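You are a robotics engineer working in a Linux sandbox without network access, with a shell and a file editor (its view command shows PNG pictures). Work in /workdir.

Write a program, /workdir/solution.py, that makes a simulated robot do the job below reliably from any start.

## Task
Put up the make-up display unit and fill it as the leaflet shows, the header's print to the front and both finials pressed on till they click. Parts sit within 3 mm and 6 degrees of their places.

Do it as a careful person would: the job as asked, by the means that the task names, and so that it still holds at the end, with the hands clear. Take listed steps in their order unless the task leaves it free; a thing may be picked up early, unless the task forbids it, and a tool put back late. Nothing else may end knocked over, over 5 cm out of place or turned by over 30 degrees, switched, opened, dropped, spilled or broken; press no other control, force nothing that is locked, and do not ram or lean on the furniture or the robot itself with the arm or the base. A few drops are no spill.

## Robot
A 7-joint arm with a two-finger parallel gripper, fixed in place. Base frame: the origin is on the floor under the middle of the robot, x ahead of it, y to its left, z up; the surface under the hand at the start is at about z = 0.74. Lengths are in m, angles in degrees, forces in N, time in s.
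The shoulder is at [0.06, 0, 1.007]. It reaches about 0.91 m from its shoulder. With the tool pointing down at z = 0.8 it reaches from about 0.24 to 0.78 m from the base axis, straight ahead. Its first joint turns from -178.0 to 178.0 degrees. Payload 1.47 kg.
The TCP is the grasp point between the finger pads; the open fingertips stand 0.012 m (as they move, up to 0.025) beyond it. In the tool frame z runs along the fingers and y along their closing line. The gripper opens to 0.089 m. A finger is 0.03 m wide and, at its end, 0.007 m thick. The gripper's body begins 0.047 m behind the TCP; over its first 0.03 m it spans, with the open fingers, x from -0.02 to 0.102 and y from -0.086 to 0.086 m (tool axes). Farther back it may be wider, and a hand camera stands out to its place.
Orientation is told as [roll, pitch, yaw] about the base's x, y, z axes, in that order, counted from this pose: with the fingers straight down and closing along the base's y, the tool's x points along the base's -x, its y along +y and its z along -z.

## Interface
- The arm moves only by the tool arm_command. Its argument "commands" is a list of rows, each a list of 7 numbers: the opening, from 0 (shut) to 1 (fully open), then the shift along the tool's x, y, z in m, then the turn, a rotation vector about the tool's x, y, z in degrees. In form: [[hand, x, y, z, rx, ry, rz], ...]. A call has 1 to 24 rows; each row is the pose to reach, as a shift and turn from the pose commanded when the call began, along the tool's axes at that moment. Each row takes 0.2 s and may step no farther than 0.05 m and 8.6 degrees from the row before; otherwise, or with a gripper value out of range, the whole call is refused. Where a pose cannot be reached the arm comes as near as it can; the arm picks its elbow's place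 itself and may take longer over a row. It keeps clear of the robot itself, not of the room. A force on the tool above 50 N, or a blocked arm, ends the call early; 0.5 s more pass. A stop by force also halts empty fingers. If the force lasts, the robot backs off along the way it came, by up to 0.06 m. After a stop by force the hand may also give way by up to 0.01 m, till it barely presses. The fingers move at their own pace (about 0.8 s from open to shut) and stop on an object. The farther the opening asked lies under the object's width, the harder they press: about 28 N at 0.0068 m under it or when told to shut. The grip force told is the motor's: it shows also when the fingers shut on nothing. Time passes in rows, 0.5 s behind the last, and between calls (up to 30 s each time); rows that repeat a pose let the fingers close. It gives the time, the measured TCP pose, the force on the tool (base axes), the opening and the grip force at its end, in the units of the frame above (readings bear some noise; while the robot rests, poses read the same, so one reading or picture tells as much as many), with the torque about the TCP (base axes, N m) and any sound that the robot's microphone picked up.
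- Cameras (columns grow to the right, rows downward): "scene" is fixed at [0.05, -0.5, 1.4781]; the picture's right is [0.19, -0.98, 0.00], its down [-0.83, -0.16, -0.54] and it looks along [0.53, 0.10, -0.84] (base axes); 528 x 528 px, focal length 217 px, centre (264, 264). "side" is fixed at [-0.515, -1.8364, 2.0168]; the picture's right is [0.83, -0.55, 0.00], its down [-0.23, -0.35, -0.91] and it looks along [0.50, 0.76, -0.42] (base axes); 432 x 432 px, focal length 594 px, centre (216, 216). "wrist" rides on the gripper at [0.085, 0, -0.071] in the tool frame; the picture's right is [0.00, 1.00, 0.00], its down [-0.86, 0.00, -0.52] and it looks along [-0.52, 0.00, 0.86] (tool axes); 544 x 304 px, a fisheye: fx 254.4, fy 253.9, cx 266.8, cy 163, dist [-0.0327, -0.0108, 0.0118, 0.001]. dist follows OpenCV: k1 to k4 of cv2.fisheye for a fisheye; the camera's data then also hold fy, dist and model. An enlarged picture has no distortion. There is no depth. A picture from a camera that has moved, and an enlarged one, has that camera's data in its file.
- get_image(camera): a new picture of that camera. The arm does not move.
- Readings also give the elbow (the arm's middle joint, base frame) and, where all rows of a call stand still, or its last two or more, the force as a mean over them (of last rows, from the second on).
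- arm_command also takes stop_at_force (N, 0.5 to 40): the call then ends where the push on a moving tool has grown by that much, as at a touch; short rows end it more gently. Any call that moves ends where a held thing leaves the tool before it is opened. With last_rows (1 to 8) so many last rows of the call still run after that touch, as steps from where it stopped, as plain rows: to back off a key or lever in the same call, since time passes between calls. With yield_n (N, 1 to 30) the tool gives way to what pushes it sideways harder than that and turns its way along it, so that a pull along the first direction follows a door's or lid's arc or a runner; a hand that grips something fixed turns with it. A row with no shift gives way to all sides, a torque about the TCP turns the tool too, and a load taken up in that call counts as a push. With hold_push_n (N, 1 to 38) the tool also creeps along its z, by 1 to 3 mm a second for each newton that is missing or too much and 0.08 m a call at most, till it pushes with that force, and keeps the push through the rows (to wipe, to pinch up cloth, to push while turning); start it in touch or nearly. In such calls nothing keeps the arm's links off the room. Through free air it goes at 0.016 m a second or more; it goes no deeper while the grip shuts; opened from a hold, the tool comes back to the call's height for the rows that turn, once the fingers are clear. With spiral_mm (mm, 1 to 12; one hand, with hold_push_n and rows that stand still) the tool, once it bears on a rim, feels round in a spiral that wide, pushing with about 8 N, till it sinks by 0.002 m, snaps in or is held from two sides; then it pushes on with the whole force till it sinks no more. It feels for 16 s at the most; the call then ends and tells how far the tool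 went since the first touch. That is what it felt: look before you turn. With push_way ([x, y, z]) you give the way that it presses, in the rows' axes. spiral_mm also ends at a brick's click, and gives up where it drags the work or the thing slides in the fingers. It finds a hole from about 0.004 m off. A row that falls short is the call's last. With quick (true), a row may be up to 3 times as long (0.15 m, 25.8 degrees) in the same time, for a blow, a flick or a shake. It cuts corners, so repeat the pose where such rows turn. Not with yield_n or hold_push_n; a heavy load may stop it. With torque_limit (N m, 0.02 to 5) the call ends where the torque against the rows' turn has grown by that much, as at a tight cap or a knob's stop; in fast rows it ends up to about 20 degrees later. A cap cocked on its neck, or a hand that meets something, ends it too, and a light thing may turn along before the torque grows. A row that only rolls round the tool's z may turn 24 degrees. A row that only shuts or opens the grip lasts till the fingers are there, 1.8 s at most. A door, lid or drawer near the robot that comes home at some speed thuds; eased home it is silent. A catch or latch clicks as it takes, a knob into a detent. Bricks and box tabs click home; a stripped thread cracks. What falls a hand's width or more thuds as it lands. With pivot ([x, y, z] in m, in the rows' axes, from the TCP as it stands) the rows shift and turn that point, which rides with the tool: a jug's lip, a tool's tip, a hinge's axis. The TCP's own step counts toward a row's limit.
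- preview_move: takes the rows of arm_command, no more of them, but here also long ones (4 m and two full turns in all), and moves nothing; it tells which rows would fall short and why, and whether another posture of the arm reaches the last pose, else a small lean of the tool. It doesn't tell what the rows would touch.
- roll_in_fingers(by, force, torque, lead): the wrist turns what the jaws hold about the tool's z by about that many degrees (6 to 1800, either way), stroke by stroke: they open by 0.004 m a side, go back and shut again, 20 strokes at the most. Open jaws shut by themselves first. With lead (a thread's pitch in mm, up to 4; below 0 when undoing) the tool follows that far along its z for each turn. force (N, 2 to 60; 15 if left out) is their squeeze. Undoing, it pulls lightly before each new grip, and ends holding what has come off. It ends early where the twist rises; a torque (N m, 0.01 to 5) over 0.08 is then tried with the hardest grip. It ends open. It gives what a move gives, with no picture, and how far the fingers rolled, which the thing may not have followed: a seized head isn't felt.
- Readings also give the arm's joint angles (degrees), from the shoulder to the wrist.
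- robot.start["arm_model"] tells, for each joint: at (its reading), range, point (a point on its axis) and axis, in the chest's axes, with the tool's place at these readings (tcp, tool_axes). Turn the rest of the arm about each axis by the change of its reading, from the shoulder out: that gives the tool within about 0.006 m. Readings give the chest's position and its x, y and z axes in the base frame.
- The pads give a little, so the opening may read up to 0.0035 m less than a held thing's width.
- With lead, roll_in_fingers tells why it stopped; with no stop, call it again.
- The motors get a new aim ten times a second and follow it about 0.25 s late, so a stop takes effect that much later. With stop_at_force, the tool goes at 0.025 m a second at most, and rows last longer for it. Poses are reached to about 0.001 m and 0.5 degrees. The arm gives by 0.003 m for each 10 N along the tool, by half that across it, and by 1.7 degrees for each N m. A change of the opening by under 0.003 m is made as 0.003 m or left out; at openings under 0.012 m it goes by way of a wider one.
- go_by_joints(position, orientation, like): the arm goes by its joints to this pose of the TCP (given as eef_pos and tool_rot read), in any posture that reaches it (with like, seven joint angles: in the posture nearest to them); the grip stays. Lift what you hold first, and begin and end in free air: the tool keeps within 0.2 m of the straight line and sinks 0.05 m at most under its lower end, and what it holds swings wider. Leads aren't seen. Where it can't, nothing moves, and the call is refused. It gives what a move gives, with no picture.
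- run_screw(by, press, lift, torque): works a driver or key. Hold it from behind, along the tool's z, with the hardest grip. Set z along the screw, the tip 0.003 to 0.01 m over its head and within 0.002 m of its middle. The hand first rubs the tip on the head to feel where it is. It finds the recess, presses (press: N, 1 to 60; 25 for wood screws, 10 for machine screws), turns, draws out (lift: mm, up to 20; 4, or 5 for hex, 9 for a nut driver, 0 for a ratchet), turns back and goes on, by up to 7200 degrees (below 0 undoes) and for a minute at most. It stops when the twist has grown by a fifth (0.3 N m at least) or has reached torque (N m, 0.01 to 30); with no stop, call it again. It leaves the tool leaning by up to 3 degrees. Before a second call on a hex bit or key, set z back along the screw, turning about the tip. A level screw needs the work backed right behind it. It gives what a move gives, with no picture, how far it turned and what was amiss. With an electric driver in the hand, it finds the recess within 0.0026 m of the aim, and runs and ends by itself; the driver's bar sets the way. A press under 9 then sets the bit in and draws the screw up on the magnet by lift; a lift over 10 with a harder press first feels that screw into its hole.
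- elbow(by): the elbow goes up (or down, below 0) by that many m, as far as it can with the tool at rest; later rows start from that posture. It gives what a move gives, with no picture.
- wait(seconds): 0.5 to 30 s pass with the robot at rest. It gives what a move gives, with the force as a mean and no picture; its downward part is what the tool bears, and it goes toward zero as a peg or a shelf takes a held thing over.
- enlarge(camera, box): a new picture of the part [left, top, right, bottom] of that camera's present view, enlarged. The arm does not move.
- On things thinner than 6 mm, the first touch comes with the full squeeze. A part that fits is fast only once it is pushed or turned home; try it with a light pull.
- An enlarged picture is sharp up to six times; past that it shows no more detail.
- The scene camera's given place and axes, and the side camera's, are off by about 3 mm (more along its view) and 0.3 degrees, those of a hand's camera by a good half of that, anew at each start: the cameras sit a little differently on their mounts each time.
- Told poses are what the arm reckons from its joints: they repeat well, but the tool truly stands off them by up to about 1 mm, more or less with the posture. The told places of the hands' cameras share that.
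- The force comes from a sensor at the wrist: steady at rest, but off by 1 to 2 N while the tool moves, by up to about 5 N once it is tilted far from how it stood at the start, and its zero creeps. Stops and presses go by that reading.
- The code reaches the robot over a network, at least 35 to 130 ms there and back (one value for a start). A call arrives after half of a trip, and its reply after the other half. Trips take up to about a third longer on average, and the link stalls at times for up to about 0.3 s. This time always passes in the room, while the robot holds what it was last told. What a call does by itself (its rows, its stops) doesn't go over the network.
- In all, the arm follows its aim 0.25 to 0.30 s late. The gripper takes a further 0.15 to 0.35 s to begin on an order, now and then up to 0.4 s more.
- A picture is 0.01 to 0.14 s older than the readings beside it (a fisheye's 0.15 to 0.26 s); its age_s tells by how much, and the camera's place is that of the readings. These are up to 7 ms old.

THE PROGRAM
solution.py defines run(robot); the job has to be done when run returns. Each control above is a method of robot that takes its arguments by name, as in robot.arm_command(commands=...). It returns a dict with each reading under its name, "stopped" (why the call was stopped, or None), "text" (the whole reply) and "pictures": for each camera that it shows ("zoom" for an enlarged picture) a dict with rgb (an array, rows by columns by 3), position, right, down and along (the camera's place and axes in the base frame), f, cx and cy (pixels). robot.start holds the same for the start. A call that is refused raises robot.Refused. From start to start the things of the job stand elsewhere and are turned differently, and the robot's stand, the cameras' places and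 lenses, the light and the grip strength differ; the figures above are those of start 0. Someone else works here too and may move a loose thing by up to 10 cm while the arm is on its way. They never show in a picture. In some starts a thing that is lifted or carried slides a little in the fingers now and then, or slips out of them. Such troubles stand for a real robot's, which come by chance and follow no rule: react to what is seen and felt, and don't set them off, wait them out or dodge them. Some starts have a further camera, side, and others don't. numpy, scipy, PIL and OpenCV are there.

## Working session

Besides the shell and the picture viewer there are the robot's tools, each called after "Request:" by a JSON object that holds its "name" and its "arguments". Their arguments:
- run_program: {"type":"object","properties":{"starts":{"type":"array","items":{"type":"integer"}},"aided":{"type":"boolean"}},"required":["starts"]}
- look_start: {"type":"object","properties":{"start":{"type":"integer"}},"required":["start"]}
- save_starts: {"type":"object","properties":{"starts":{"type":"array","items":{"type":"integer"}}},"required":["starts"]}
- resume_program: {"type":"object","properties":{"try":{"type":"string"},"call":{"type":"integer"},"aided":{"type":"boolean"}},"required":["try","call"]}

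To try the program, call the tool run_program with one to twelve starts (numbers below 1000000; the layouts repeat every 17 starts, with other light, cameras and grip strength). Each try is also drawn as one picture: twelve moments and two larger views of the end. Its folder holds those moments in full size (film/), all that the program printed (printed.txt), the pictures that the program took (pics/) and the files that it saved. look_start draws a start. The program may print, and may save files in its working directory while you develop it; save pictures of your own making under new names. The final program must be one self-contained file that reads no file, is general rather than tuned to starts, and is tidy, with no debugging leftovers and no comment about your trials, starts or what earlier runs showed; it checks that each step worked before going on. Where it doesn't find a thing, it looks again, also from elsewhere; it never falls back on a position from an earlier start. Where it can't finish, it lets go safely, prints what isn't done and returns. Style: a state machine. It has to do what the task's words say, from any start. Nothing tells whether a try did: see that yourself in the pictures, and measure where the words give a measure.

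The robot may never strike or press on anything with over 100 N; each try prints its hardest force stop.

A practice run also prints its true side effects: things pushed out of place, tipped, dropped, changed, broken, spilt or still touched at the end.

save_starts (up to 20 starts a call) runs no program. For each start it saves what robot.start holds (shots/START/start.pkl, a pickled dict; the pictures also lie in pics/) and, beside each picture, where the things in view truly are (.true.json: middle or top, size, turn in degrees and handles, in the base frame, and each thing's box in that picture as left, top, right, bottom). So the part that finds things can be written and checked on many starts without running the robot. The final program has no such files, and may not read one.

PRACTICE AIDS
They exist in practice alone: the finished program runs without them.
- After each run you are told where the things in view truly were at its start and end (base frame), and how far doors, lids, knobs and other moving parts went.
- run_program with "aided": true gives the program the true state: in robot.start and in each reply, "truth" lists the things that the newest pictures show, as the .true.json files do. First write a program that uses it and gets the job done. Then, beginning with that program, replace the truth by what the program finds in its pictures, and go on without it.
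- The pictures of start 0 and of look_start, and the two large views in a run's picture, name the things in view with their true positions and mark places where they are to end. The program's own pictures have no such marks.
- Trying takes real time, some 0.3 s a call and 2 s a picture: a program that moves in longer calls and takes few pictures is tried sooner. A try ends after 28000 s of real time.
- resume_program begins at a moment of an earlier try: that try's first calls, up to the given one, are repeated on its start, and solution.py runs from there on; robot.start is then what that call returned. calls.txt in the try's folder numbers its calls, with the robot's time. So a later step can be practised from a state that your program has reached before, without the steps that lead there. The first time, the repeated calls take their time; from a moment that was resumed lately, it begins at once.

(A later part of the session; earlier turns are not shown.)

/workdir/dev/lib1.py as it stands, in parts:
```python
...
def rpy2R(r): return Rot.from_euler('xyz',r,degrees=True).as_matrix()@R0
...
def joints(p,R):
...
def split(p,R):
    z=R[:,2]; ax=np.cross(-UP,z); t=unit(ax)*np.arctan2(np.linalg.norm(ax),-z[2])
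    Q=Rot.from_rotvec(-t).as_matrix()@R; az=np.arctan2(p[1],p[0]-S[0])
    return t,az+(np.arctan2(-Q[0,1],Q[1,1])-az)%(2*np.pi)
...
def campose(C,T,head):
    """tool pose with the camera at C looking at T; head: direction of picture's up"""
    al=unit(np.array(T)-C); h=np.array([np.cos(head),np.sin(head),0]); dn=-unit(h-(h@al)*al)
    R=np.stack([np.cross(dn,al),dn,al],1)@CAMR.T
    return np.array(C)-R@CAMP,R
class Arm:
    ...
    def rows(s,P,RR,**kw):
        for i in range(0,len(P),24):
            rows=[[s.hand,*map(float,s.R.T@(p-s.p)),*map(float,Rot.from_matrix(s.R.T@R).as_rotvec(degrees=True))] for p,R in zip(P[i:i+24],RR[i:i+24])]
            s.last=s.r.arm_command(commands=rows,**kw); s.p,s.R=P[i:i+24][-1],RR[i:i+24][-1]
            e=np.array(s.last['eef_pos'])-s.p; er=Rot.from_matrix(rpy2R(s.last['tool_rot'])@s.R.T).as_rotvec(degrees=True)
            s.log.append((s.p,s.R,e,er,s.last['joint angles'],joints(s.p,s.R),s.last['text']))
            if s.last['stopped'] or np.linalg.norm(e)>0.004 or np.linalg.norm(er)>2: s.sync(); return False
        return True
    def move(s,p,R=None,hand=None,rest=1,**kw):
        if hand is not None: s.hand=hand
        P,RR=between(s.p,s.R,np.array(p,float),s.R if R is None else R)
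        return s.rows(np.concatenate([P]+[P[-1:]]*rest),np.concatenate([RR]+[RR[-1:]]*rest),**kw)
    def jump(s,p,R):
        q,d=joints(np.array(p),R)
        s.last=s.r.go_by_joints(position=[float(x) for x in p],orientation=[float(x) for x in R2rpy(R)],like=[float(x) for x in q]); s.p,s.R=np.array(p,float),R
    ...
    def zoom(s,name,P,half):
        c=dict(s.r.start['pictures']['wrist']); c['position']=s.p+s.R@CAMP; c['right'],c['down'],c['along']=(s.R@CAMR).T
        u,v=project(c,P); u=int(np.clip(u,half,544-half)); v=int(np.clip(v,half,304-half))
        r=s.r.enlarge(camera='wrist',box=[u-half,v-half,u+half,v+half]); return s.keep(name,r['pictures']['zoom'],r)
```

```bash
cd /workdir; ls -l --time-style=full-iso runs/005_start*/out.pkl; cat > dev/mos.py <<'E'
import pickle,sys,numpy as np
from PIL import Image,ImageDraw
o=pickle.load(open(sys.argv[1],'rb')); o=o[0] if isinstance(o,tuple) else o; names=sys.argv[3:] or list(o)
n=len(names); c=min(n,3) if n!=4 else 2; r=(n+c-1)//c; H=max(o[k]['rgb'].shape[0] for k in names)
M=Image.new('RGB',(544*c,H*r))
for j,k in enumerate(names):
    im=Image.fromarray(o[k]['rgb']); ImageDraw.Draw(im).text((5,5),k,fill=(255,255,0)); M.paste(im,(544*(j%c),H*(j//c)))
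M.save(sys.argv[2])
E
python3 dev/mos.py runs/005_start5/out.pkl v/a.png z0 z1 z2 z3 z4 z5 z6 z7 leaf; python3 - <<'E'
import pickle,numpy as np
np.set_printoptions(precision=2,suppress=True,linewidth=200)
for s in (4,5):
    o,log,st=pickle.load(open(f'/workdir/runs/005_start{s}/out.pkl','rb'))
    for p,R,e,er,q,(qq,d),t in log: print(p,e*1000,er,q,qq, [l for l in t.split('\n') if not l.split(':')[0] in('t','eef_pos','tool_rot','wrist_force','moment','gripper_width','gripper_force','joint angles','elbow','chest position','chest axes') and 'joints allow' not in l])
E
```

```text
-rw-r--r-- 1 agent agent 13873909 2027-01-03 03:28:33.735842840 +0000 runs/005_start4/out.pkl
-rw-r--r-- 1 agent agent 13873886 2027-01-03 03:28:31.447842757 +0000 runs/005_start5/out.pkl
-rw-r--r-- 1 agent agent 13873879 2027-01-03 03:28:32.827842807 +0000 runs/005_start8/out.pkl
[ 0.53 -0.    1.1 ] [-0.4  0.3  0.8] [0.  0.  0.1] [98.8, -30.8, -76.5, 95.0, -29.8, 92.5, -157.0] [ -0.46  -1.35  -0.    96.6    0.    84.75 179.64] []
[ 0.45 -0.41  1.04] [-0.35 -0.14  0.17] [-0.08  0.03 -0.13] [-7.5, -2.3, -45.4, 117.6, 34.9, 40.8, -62.4] [-53.63  -1.54  -0.   117.32  37.28  41.95 -64.03] ['mean force: [-0.03, -1.14, -0.27]']
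[ 0.49 -0.14  1.05] [-0.05  0.32 -0.15] [-0.09 -0.11  0.09] [-8.5, -25.7, -10.5, 140.4, 5.4, 34.6, -18.6] [-20.01 -25.16  -0.   140.03  13.79  35.68 -24.68] ['mean force: [-0.07, 0.08, -0.27]']
[0.49 0.14 1.05] [-0.35  0.58  0.35] [ 0.09 -0.11 -0.19] [-1.7, -27.1, 20.1, 140.5, 2.8, 34.6, 12.8] [ 20.01 -25.16   0.   140.03 -13.79  35.68  24.68] ['mean force: [-0.19, 0.07, -0.19]']
[0.45 0.41 1.04] [-0.33  0.16  0.25] [ 0.02 -0.19 -0.21] [-20.2, -4.9, 72.6, 116.9, -31.6, 42.7, 59.1] [ 54.15  -1.24   0.   116.27 -37.6   45.07  62.76] ['mean force: [-0.09, -0.06, -0.54]']
[0.66 0.37 1.06] [ 0.16 -0.29 -0.15] [-0.16  0.12 -0.15] [13.2, 47.8, 50.7, 47.5, -48.6, 85.5, 39.2] [ 34.7   39.75   0.    50.28 -10.74  76.42  27.12] ['mean force: [0.45, -0.53, 0.04]']
[0.71 0.14 1.07] [ 0.22 -0.15 -0.46] [-0.1  -0.21  0.14] [-17.1, 42.2, 56.3, 57.8, -37.3, 84.9, 24.8] [12.15 32.35  0.   59.05 -0.41 78.64  9.24] ['mean force: [-0.24, -0.46, -0.15]']
[ 0.71 -0.14  1.07] [-0.38 -0.15 -0.16] [-0.08  0.2   0.13] [-40.8, 42.2, 55.3, 57.1, -35.9, 85.1, 5.9] [-12.15  32.35  -0.    59.05   0.41  78.64  -9.24] ['mean force: [-0.13, -0.58, -0.15]']
[ 0.66 -0.39  1.06] [-0.63  0.12 -0.  ] [-0.18  0.29  0.12] [-50.6, 53.5, 49.9, 34.5, -34.9, 87.5, -15.5] [-35.41  47.11  -0.    36.73   6.77  83.14 -26.71] ['mean force: [-0.5, -0.66, -0.13]']
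[ 0.71 -0.05  1.04] [-0.05  0.7   0.08] [ 0.    0.32 -0.1 ] [-66.6, 21.3, 64.4, 112.4, -43.8, 15.5, 26.3] [ -3.28   9.19  -0.   115.06  13.77   9.97 -19.75] ['mean force: [-0.06, -0.23, -0.34]']
[0.39 0.02 1.1 ] [ 0.2 -0.1  0.1] [0. 0. 0.] [73.4, -47.2, -43.2, 119.2, -30.5, 97.8, -143.7] [   3.08  -27.96    0.    121.44    0.     86.52 -176.92] []
[ 0.45 -0.41  1.04] [ 0.15 -0.04 -0.03] [-0.16  0.05  0.01] [-4.3, -2.5, -48.5, 117.6, 34.7, 40.8, -62.5] [-53.63  -1.54  -0.   117.32  37.28  41.95 -64.03] ['mean force: [0.26, -0.88, 0.08]']
[ 0.49 -0.14  1.05] [-0.25  0.12  0.45] [-0.08  0.09 -0.21] [-7.1, -25.8, -11.8, 140.3, 3.9, 34.8, -17.1] [-20.01 -25.16  -0.   140.03  13.79  35.68 -24.68] ['mean force: [0.17, 0.23, -0.15]']
[0.49 0.14 1.05] [ 0.35 -0.02 -0.25] [-0.25 -0.04  0.11] [-0.4, -26.6, 18.8, 140.3, 1.3, 34.8, 13.4] [ 20.01 -25.16   0.   140.03 -13.79  35.68  24.68] ['mean force: [0.32, 0.05, -0.1]']
[0.45 0.41 1.04] [-0.43  0.46 -0.35] [-0.03 -0.31  0.03] [-15.9, -3.7, 68.8, 116.8, -33.4, 43.0, 60.2] [ 54.15  -1.24   0.   116.27 -37.6   45.07  62.76] ['mean force: [0.11, -0.05, -0.23]']
[0.66 0.37 1.06] [-0.54 -0.09  0.05] [0.04 0.05 0.11] [13.0, 47.0, 49.6, 48.5, -47.3, 84.6, 39.0] [ 34.7   39.75   0.    50.28 -10.74  76.42  27.12] ['mean force: [0.77, -0.65, 0.02]']
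[0.71 0.14 1.07] [-0.08 -0.45 -0.16] [-0.1  -0.21  0.14] [-17.4, 42.4, 56.8, 57.8, -37.7, 85.1, 24.8] [12.15 32.35  0.   59.05 -0.41 78.64  9.24] ['mean force: [0.21, -0.69, -0.23]']
[ 0.71 -0.14  1.07] [ 0.02 -0.45  0.14] [ 0.3  -0.02 -0.  ] [-40.4, 41.5, 53.5, 57.4, -34.1, 84.3, 5.5] [-12.15  32.35  -0.    59.05   0.41  78.64  -9.24] ['mean force: [0.23, -0.64, -0.15]']
[ 0.66 -0.39  1.06] [ 0.17 -0.48 -0.5 ] [-0.05 -0.13 -0.13] [-51.2, 52.6, 48.6, 36.3, -33.2, 86.1, -15.2] [-35.41  47.11  -0.    36.73   6.77  83.14 -26.71] ['mean force: [-0.12, -0.85, -0.19]']
[ 0.71 -0.05  1.04] [-0.25  0.5  -0.12] [ 0.14  0.12 -0.06] [-65.1, 20.0, 62.3, 112.9, -40.4, 14.2, 24.0] [ -3.28   9.19  -0.   115.06  13.77   9.97 -19.75] ['mean force: [0.37, 0.03, -0.24]']
```

View /workdir/v/a.png

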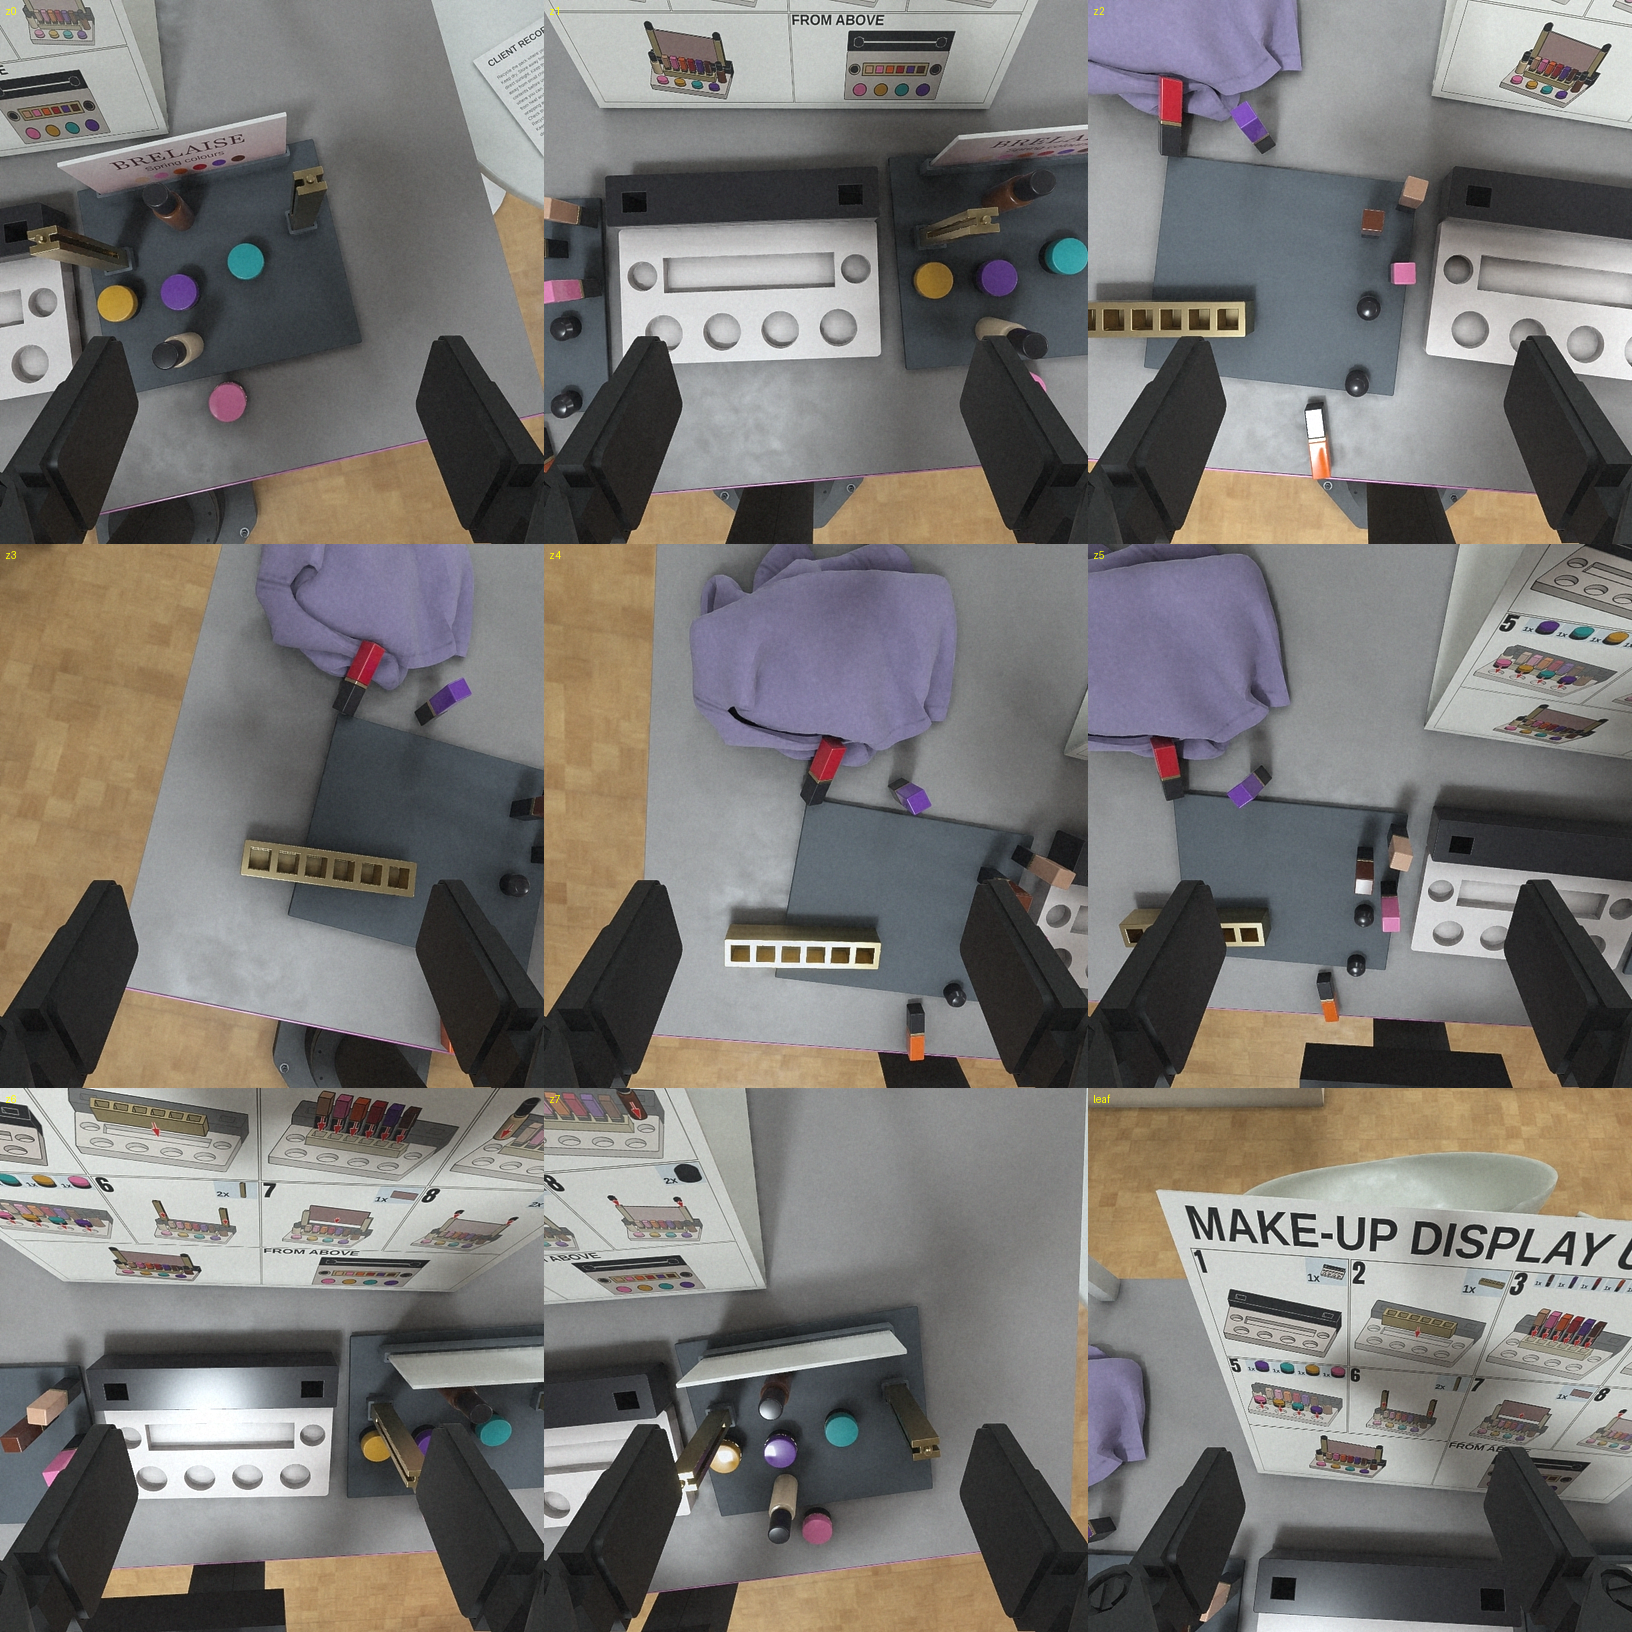

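```bash
cd /workdir; cat dev/lib1.py > solution.py; cat >> solution.py <<'E'
def run(robot):
    a=Arm(robot); t0=time.time()
    a.rows(*[np.array(x) for x in zip(*[(a.p+UP*(1.1-a.p[2])*(i+1)/3,a.R) for i in range(3)])])
    T={'base':[0.548,-0.119,0.765],'lip':[0.462,0.144,0.785],'lip2':[0.444,0.26,0.785],'fin':[0.455,0.068,0.757],'fin2':[0.392,0.085,0.757],'rail':[0.617,0.318,0.764],'pot':[0.396,-0.493,0.752],'pot2':[0.483,-0.292,0.76],
       'bot':[0.54,-0.398,0.792],'post':[0.576,-0.313,0.83],'head':[0.66,-0.413,0.8],'matl':[0.48,0.17,0.748],'matr':[0.55,-0.41,0.748],'cloth':[0.78,0.3,0.76]}
    H={'base':105,'rail':70,'head':90,'post':70,'matl':125,'matr':125,'cloth':110}
    groups=[(['base'],[0.548,-0.119,0.765]),(['lip','lip2','fin','fin2','matl'],[0.45,0.14,0.77]),(['rail','cloth'],[0.65,0.3,0.77]),(['pot','pot2','bot','post','head','matr'],[0.53,-0.39,0.78])]
    for names,C in groups:
        C=np.array(C); az=np.arctan2(C[1],C[0]-0.06)
        for j,(dy,el) in enumerate([(50,50),(95,35),(140,20),(180,0.1),(220,35),(265,50),(310,35),(95,8),(265,65)]):
            head=az+np.radians(dy)+np.pi; e=np.radians(el); d=0.33 if el<45 else (0.38 if el<60 else 0.5)
            cam=C+d*np.array([np.sin(e)*np.cos(head),np.sin(e)*np.sin(head),np.cos(e)])
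            p,R=campose(cam,C,head); q,ext=joints(p,R)
            if ext>0.64 or ext<0.25 or not 20<q[5]<160 or abs(q[6])>165 or p[2]<0.95 or cam[0]>0.74: continue
            try:
                a.jump(p+UP*max(0,1.03-p[2]),R)
            except robot.Refused as ex: continue
            a.move(p,R,rest=3)
            for n in names: a.zoom(f'{n}_{j}',T[n],H.get(n,45))
            a.move(p+UP*max(0,1.03-p[2]),R,rest=0)
    pickle.dump((a.out,a.log,robot.start),open('out.pkl','wb')); print(time.time()-t0,list(a.out))
E
```

```text
(no output)
```

Request:
{"name": "run_program", "arguments": {"starts": [0]}}

```text
start 0: the program ran to its end; ended at 149 s after 171 calls; force stops 0; side effects: none; picture: runs/006_start0/film.png
truly, at the start (base frame, m): tester unit base middle [0.548, -0.119, 0.763], turned -90.0 degrees; lipstick rail middle [0.617, 0.318, 0.764], turned 66.0 degrees; beige tester lipstick middle [0.444, 0.26, 0.785], turned 124.0 degrees; pink tester lipstick middle [0.585, 0.185, 0.785], turned 177.0 degrees; orange tester lipstick middle [0.518, 0.307, 0.785], turned -139.0 degrees; red tester lipstick middle [0.539, 0.21, 0.785], turned -128.0 degrees; purple tester lipstick middle [0.462, 0.144, 0.785], turned 50.0 degrees; brown tester lipstick middle [0.592, 0.112, 0.785], turned 152.0 degrees; pink shadow pot middle [0.425, -0.375, 0.757], turned 96.0 degrees; gold shadow pot middle [0.483, -0.292, 0.76], turned 172.0 degrees; teal shadow pot middle [0.396, -0.493, 0.752], turned -161.0 degrees; purple shadow pot middle [0.487, -0.38, 0.76], turned -89.0 degrees; light foundation bottle middle [0.613, -0.452, 0.792], turned 150.0 degrees; dark foundation bottle middle [0.54, -0.398, 0.792], turned 50.0 degrees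; grooved post middle [0.576, -0.313, 0.818], turned -89.0 degrees; grooved post middle [0.579, -0.513, 0.818], turned -89.0 degrees
truly, at the end (base frame, m): tester unit base middle [0.548, -0.119, 0.763], turned -90.0 degrees; lipstick rail middle [0.617, 0.318, 0.764], turned 66.0 degrees; beige tester lipstick middle [0.444, 0.26, 0.785], turned 124.0 degrees; pink tester lipstick middle [0.585, 0.185, 0.785], turned 177.0 degrees; orange tester lipstick middle [0.518, 0.307, 0.785], turned -139.0 degrees; red tester lipstick middle [0.539, 0.21, 0.785], turned -128.0 degrees; purple tester lipstick middle [0.462, 0.144, 0.785], turned 50.0 degrees; brown tester lipstick middle [0.592, 0.112, 0.785], turned 152.0 degrees; pink shadow pot middle [0.425, -0.375, 0.757], turned 96.0 degrees; gold shadow pot middle [0.483, -0.292, 0.76], turned 172.0 degrees; teal shadow pot middle [0.396, -0.493, 0.752], turned -161.0 degrees; purple shadow pot middle [0.487, -0.38, 0.76], turned -89.0 degrees; light foundation bottle middle [0.613, -0.452, 0.792], turned 150.0 degrees; dark foundation bottle middle [0.54, -0.398, 0.792], turned 50.0 degrees; grooved post middle [0.576, -0.313, 0.818], turned -89.0 degrees; grooved post middle [0.579, -0.513, 0.818], turned -89.0 degrees
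135.34937644004822 ['base_0', 'base_1', 'base_2', 'base_3', 'base_4', 'base_5', 'base_6', 'base_7', 'lip_0', 'lip2_0', 'fin_0', 'fin2_0', 'matl_0', 'lip_1', 'lip2_1', 'fin_1', 'fin2_1', 'matl_1', 'lip_2', 'lip2_2', 'fin_2', 'fin2_2', 'matl_2', 'lip_4', 'lip2_4', 'fin_4', 'fin2_4', 'matl_4', 'lip_5', 'lip2_5', 'fin_5', 'fin2_5', 'matl_5', 'lip_6', 'lip2_6', 'fin_6', 'fin2_6', 'matl_6', 'lip_7', 'lip2_7', 'fin_7', 'fin2_7', 'matl_7', 'lip_8', 'lip2_8', 'fin_8', 'fin2_8', 'matl_8', 'rail_0', 'cloth_0', 'rail_3', 'cloth_3', 'rail_6', 'cloth_6', 'rail_7', 'cloth_7', 'pot_0', 'pot2_0', 'bot_0', 'post_0', 'head_0', 'matr_0', 'pot_1', 'pot2_1', 'bot_1', 'post_1', 'head_1', 'matr_1', 'pot_2', 'pot2_2', 'bot_2', 'post_2', 'head_2', 'matr_2', 'pot_3', 'pot2_3', 'bot_3', 'post_3', 'head_3', 'matr_3', 'pot_6', 'pot2_6', 'bot_6', 'post_6', 'head_6', 'matr_6', 'pot_7', 'pot2_7', 'bot_7', 'post_7', 'head_7', 'matr_7']
```

```bash
cd /workdir; python3 dev/mos.py runs/006_start0/out.pkl v/a.png lip_8 fin_8 fin2_5 pot_0 bot_0 rail_6 post_0 head_0 base_5
```

```text
(no output)
```

View /workdir/v/a.png

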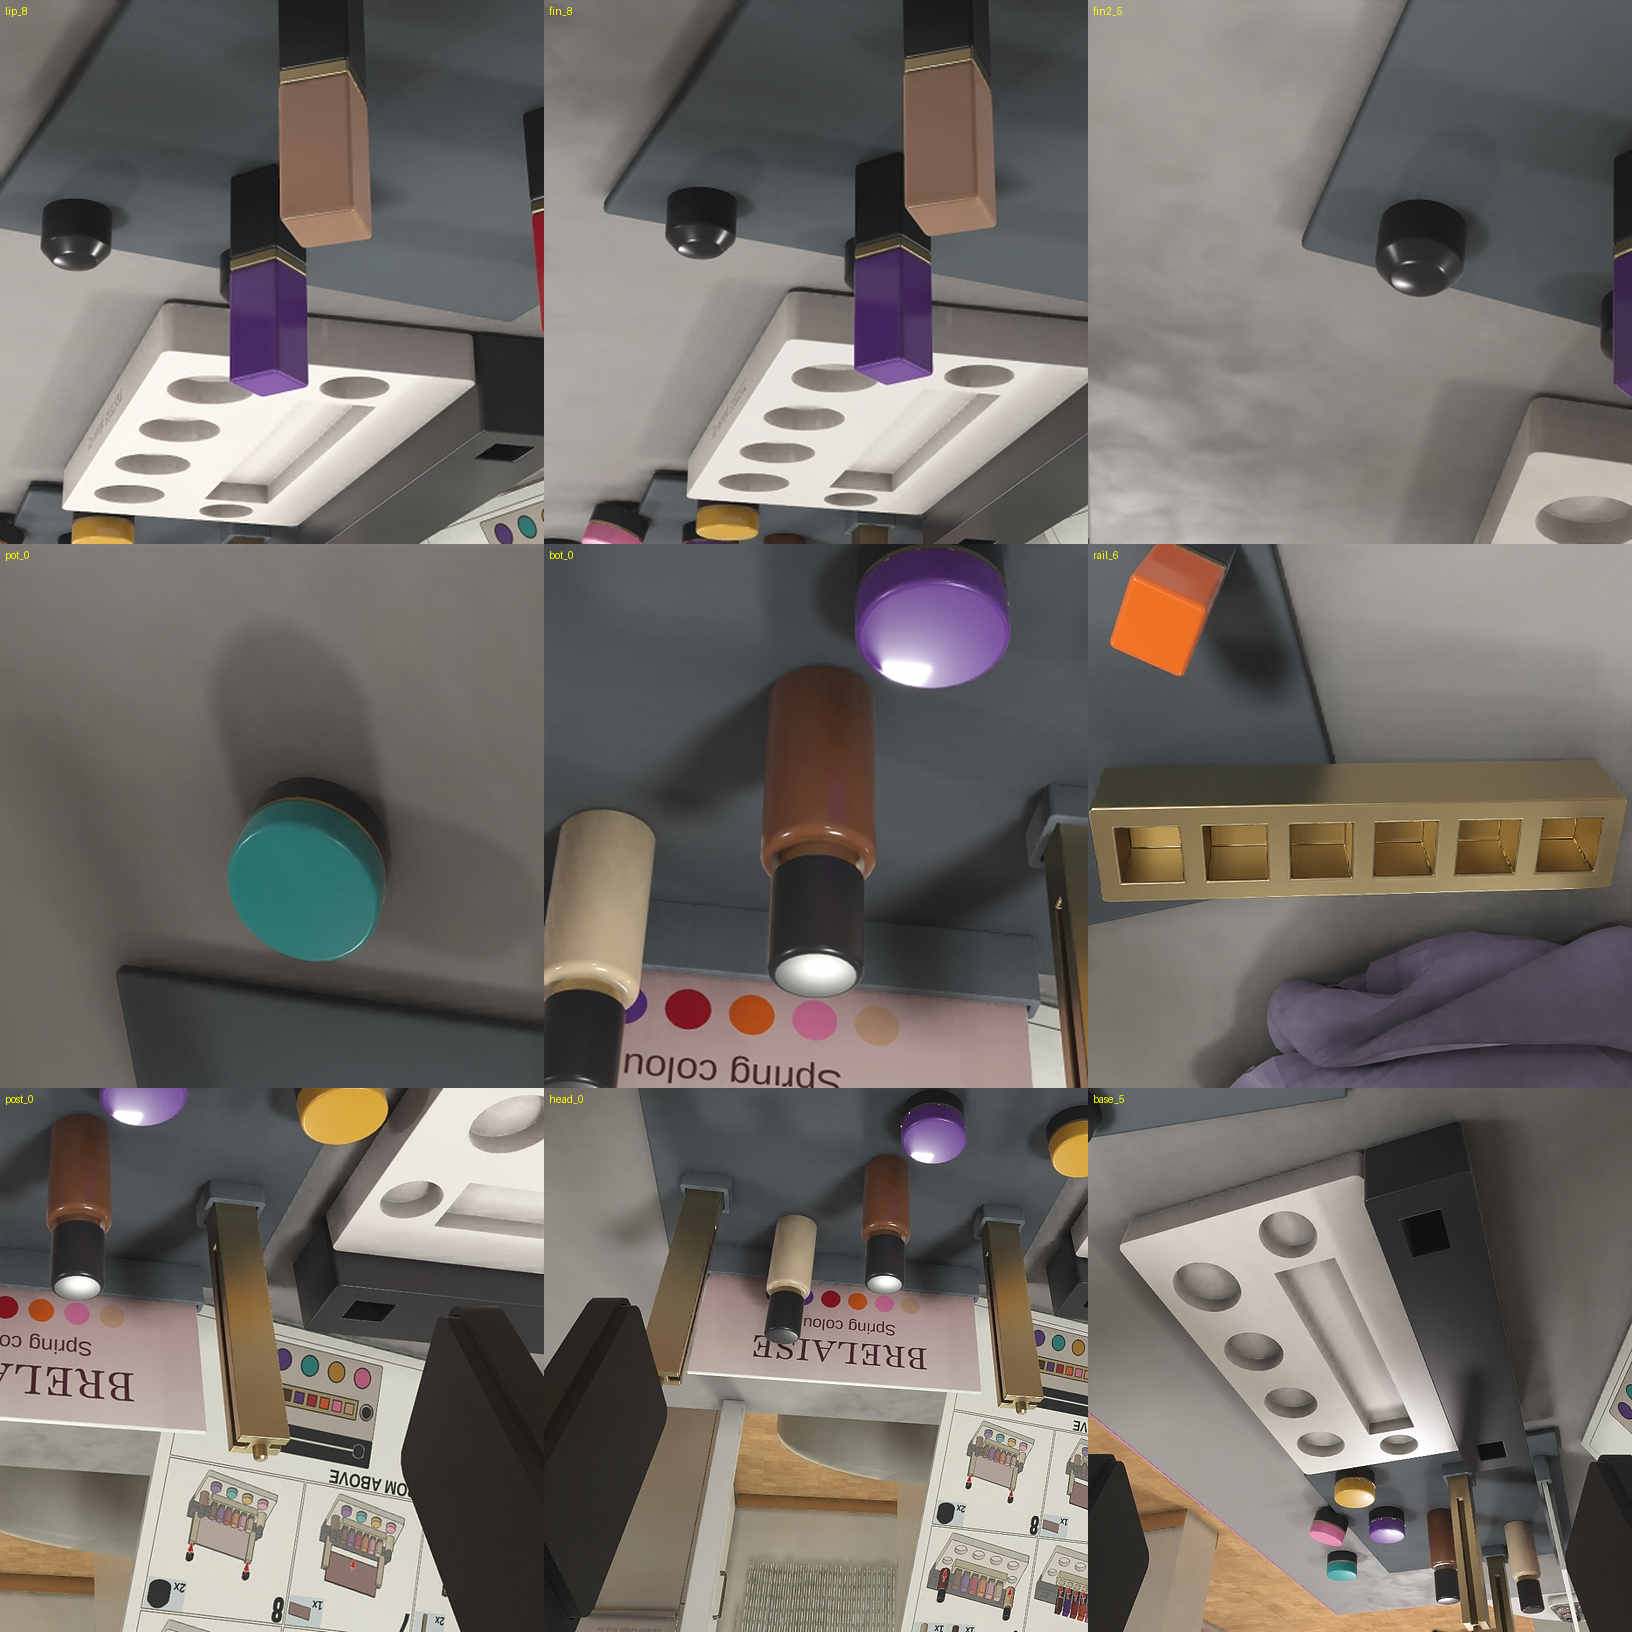

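```bash
cd /workdir; python3 - <<'E'
import sys; sys.path.insert(0,'dev')
from lib1 import *
np.set_printoptions(precision=4,suppress=True,linewidth=200)
A=[]
for i in range(17):
    s=pickle.load(open(f'shots/{i}/start.pkl','rb')); c=s['pictures']['wrist']; R=rpy2R(s['tool_rot'])
    if i<6: print(i,R.T@(c['position']-s['eef_pos']),R.T@c['along'],c['f'],c['fy'],c['cx'],c['cy'],c['dist'],c['rgb'].shape)
    A.append(np.r_[R.T@(c['position']-s['eef_pos']),R.T@c['along'],R.T@c['right'],c['f'],c['cx'],c['cy']])
print(np.mean(A,0),np.std(A,0))
o,log,st=pickle.load(open('runs/006_start0/out.pkl','rb'))
A=np.array([np.r_[c['R'].T@(c['position']-c['tcp']),c['R'].T@c['along'],c['R'].T@c['right']] for c in o.values()]); print(np.round(A.mean(0),5).tolist(),A.std(0))
E
```

```text
0 [ 0.0851  0.0007 -0.0702] [-0.5183 -0.0004  0.8552] 254.4 253.9 266.8 163.0 [-0.0327 -0.0108  0.0118  0.001 ] (304, 544, 3)
1 [ 0.0854  0.0006 -0.0701] [-0.5178 -0.0008  0.8555] 254.4 253.9 266.8 163.0 [-0.0327 -0.0108  0.0118  0.001 ] (304, 544, 3)
2 [ 0.0853  0.0005 -0.0704] [-0.5178  0.0006  0.8556] 254.4 253.9 266.8 163.0 [-0.0327 -0.0108  0.0118  0.001 ] (304, 544, 3)
3 [ 0.085   0.0005 -0.0705] [-0.518  -0.0009  0.8554] 254.4 253.9 266.8 163.0 [-0.0327 -0.0108  0.0118  0.001 ] (304, 544, 3)
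4 [ 0.0853  0.0002 -0.0707] [-0.518   0.0024  0.8554] 254.4 253.9 266.8 163.0 [-0.0327 -0.0108  0.0118  0.001 ] (304, 544, 3)
5 [ 0.0849  0.0006 -0.0704] [-0.5171 -0.0001  0.856 ] 254.4 253.9 266.8 163.0 [-0.0327 -0.0108  0.0118  0.001 ] (304, 544, 3)
[  0.0851   0.0006  -0.0704  -0.5172  -0.       0.8559   0.       1.       0.0001 254.4    266.8    163.    ] [0.0002 0.0001 0.0002 0.0008 0.001  0.0005 0.001  0.     0.0007 0.     0.     0.    ]
[0.08508, 0.00058, -0.07044, -0.51674, -1e-05, 0.85615, 0.00033, 1.00001, 0.0002] [0.0002 0.0002 0.0002 0.0009 0.0008 0.0005 0.0006 0.     0.0009]
```

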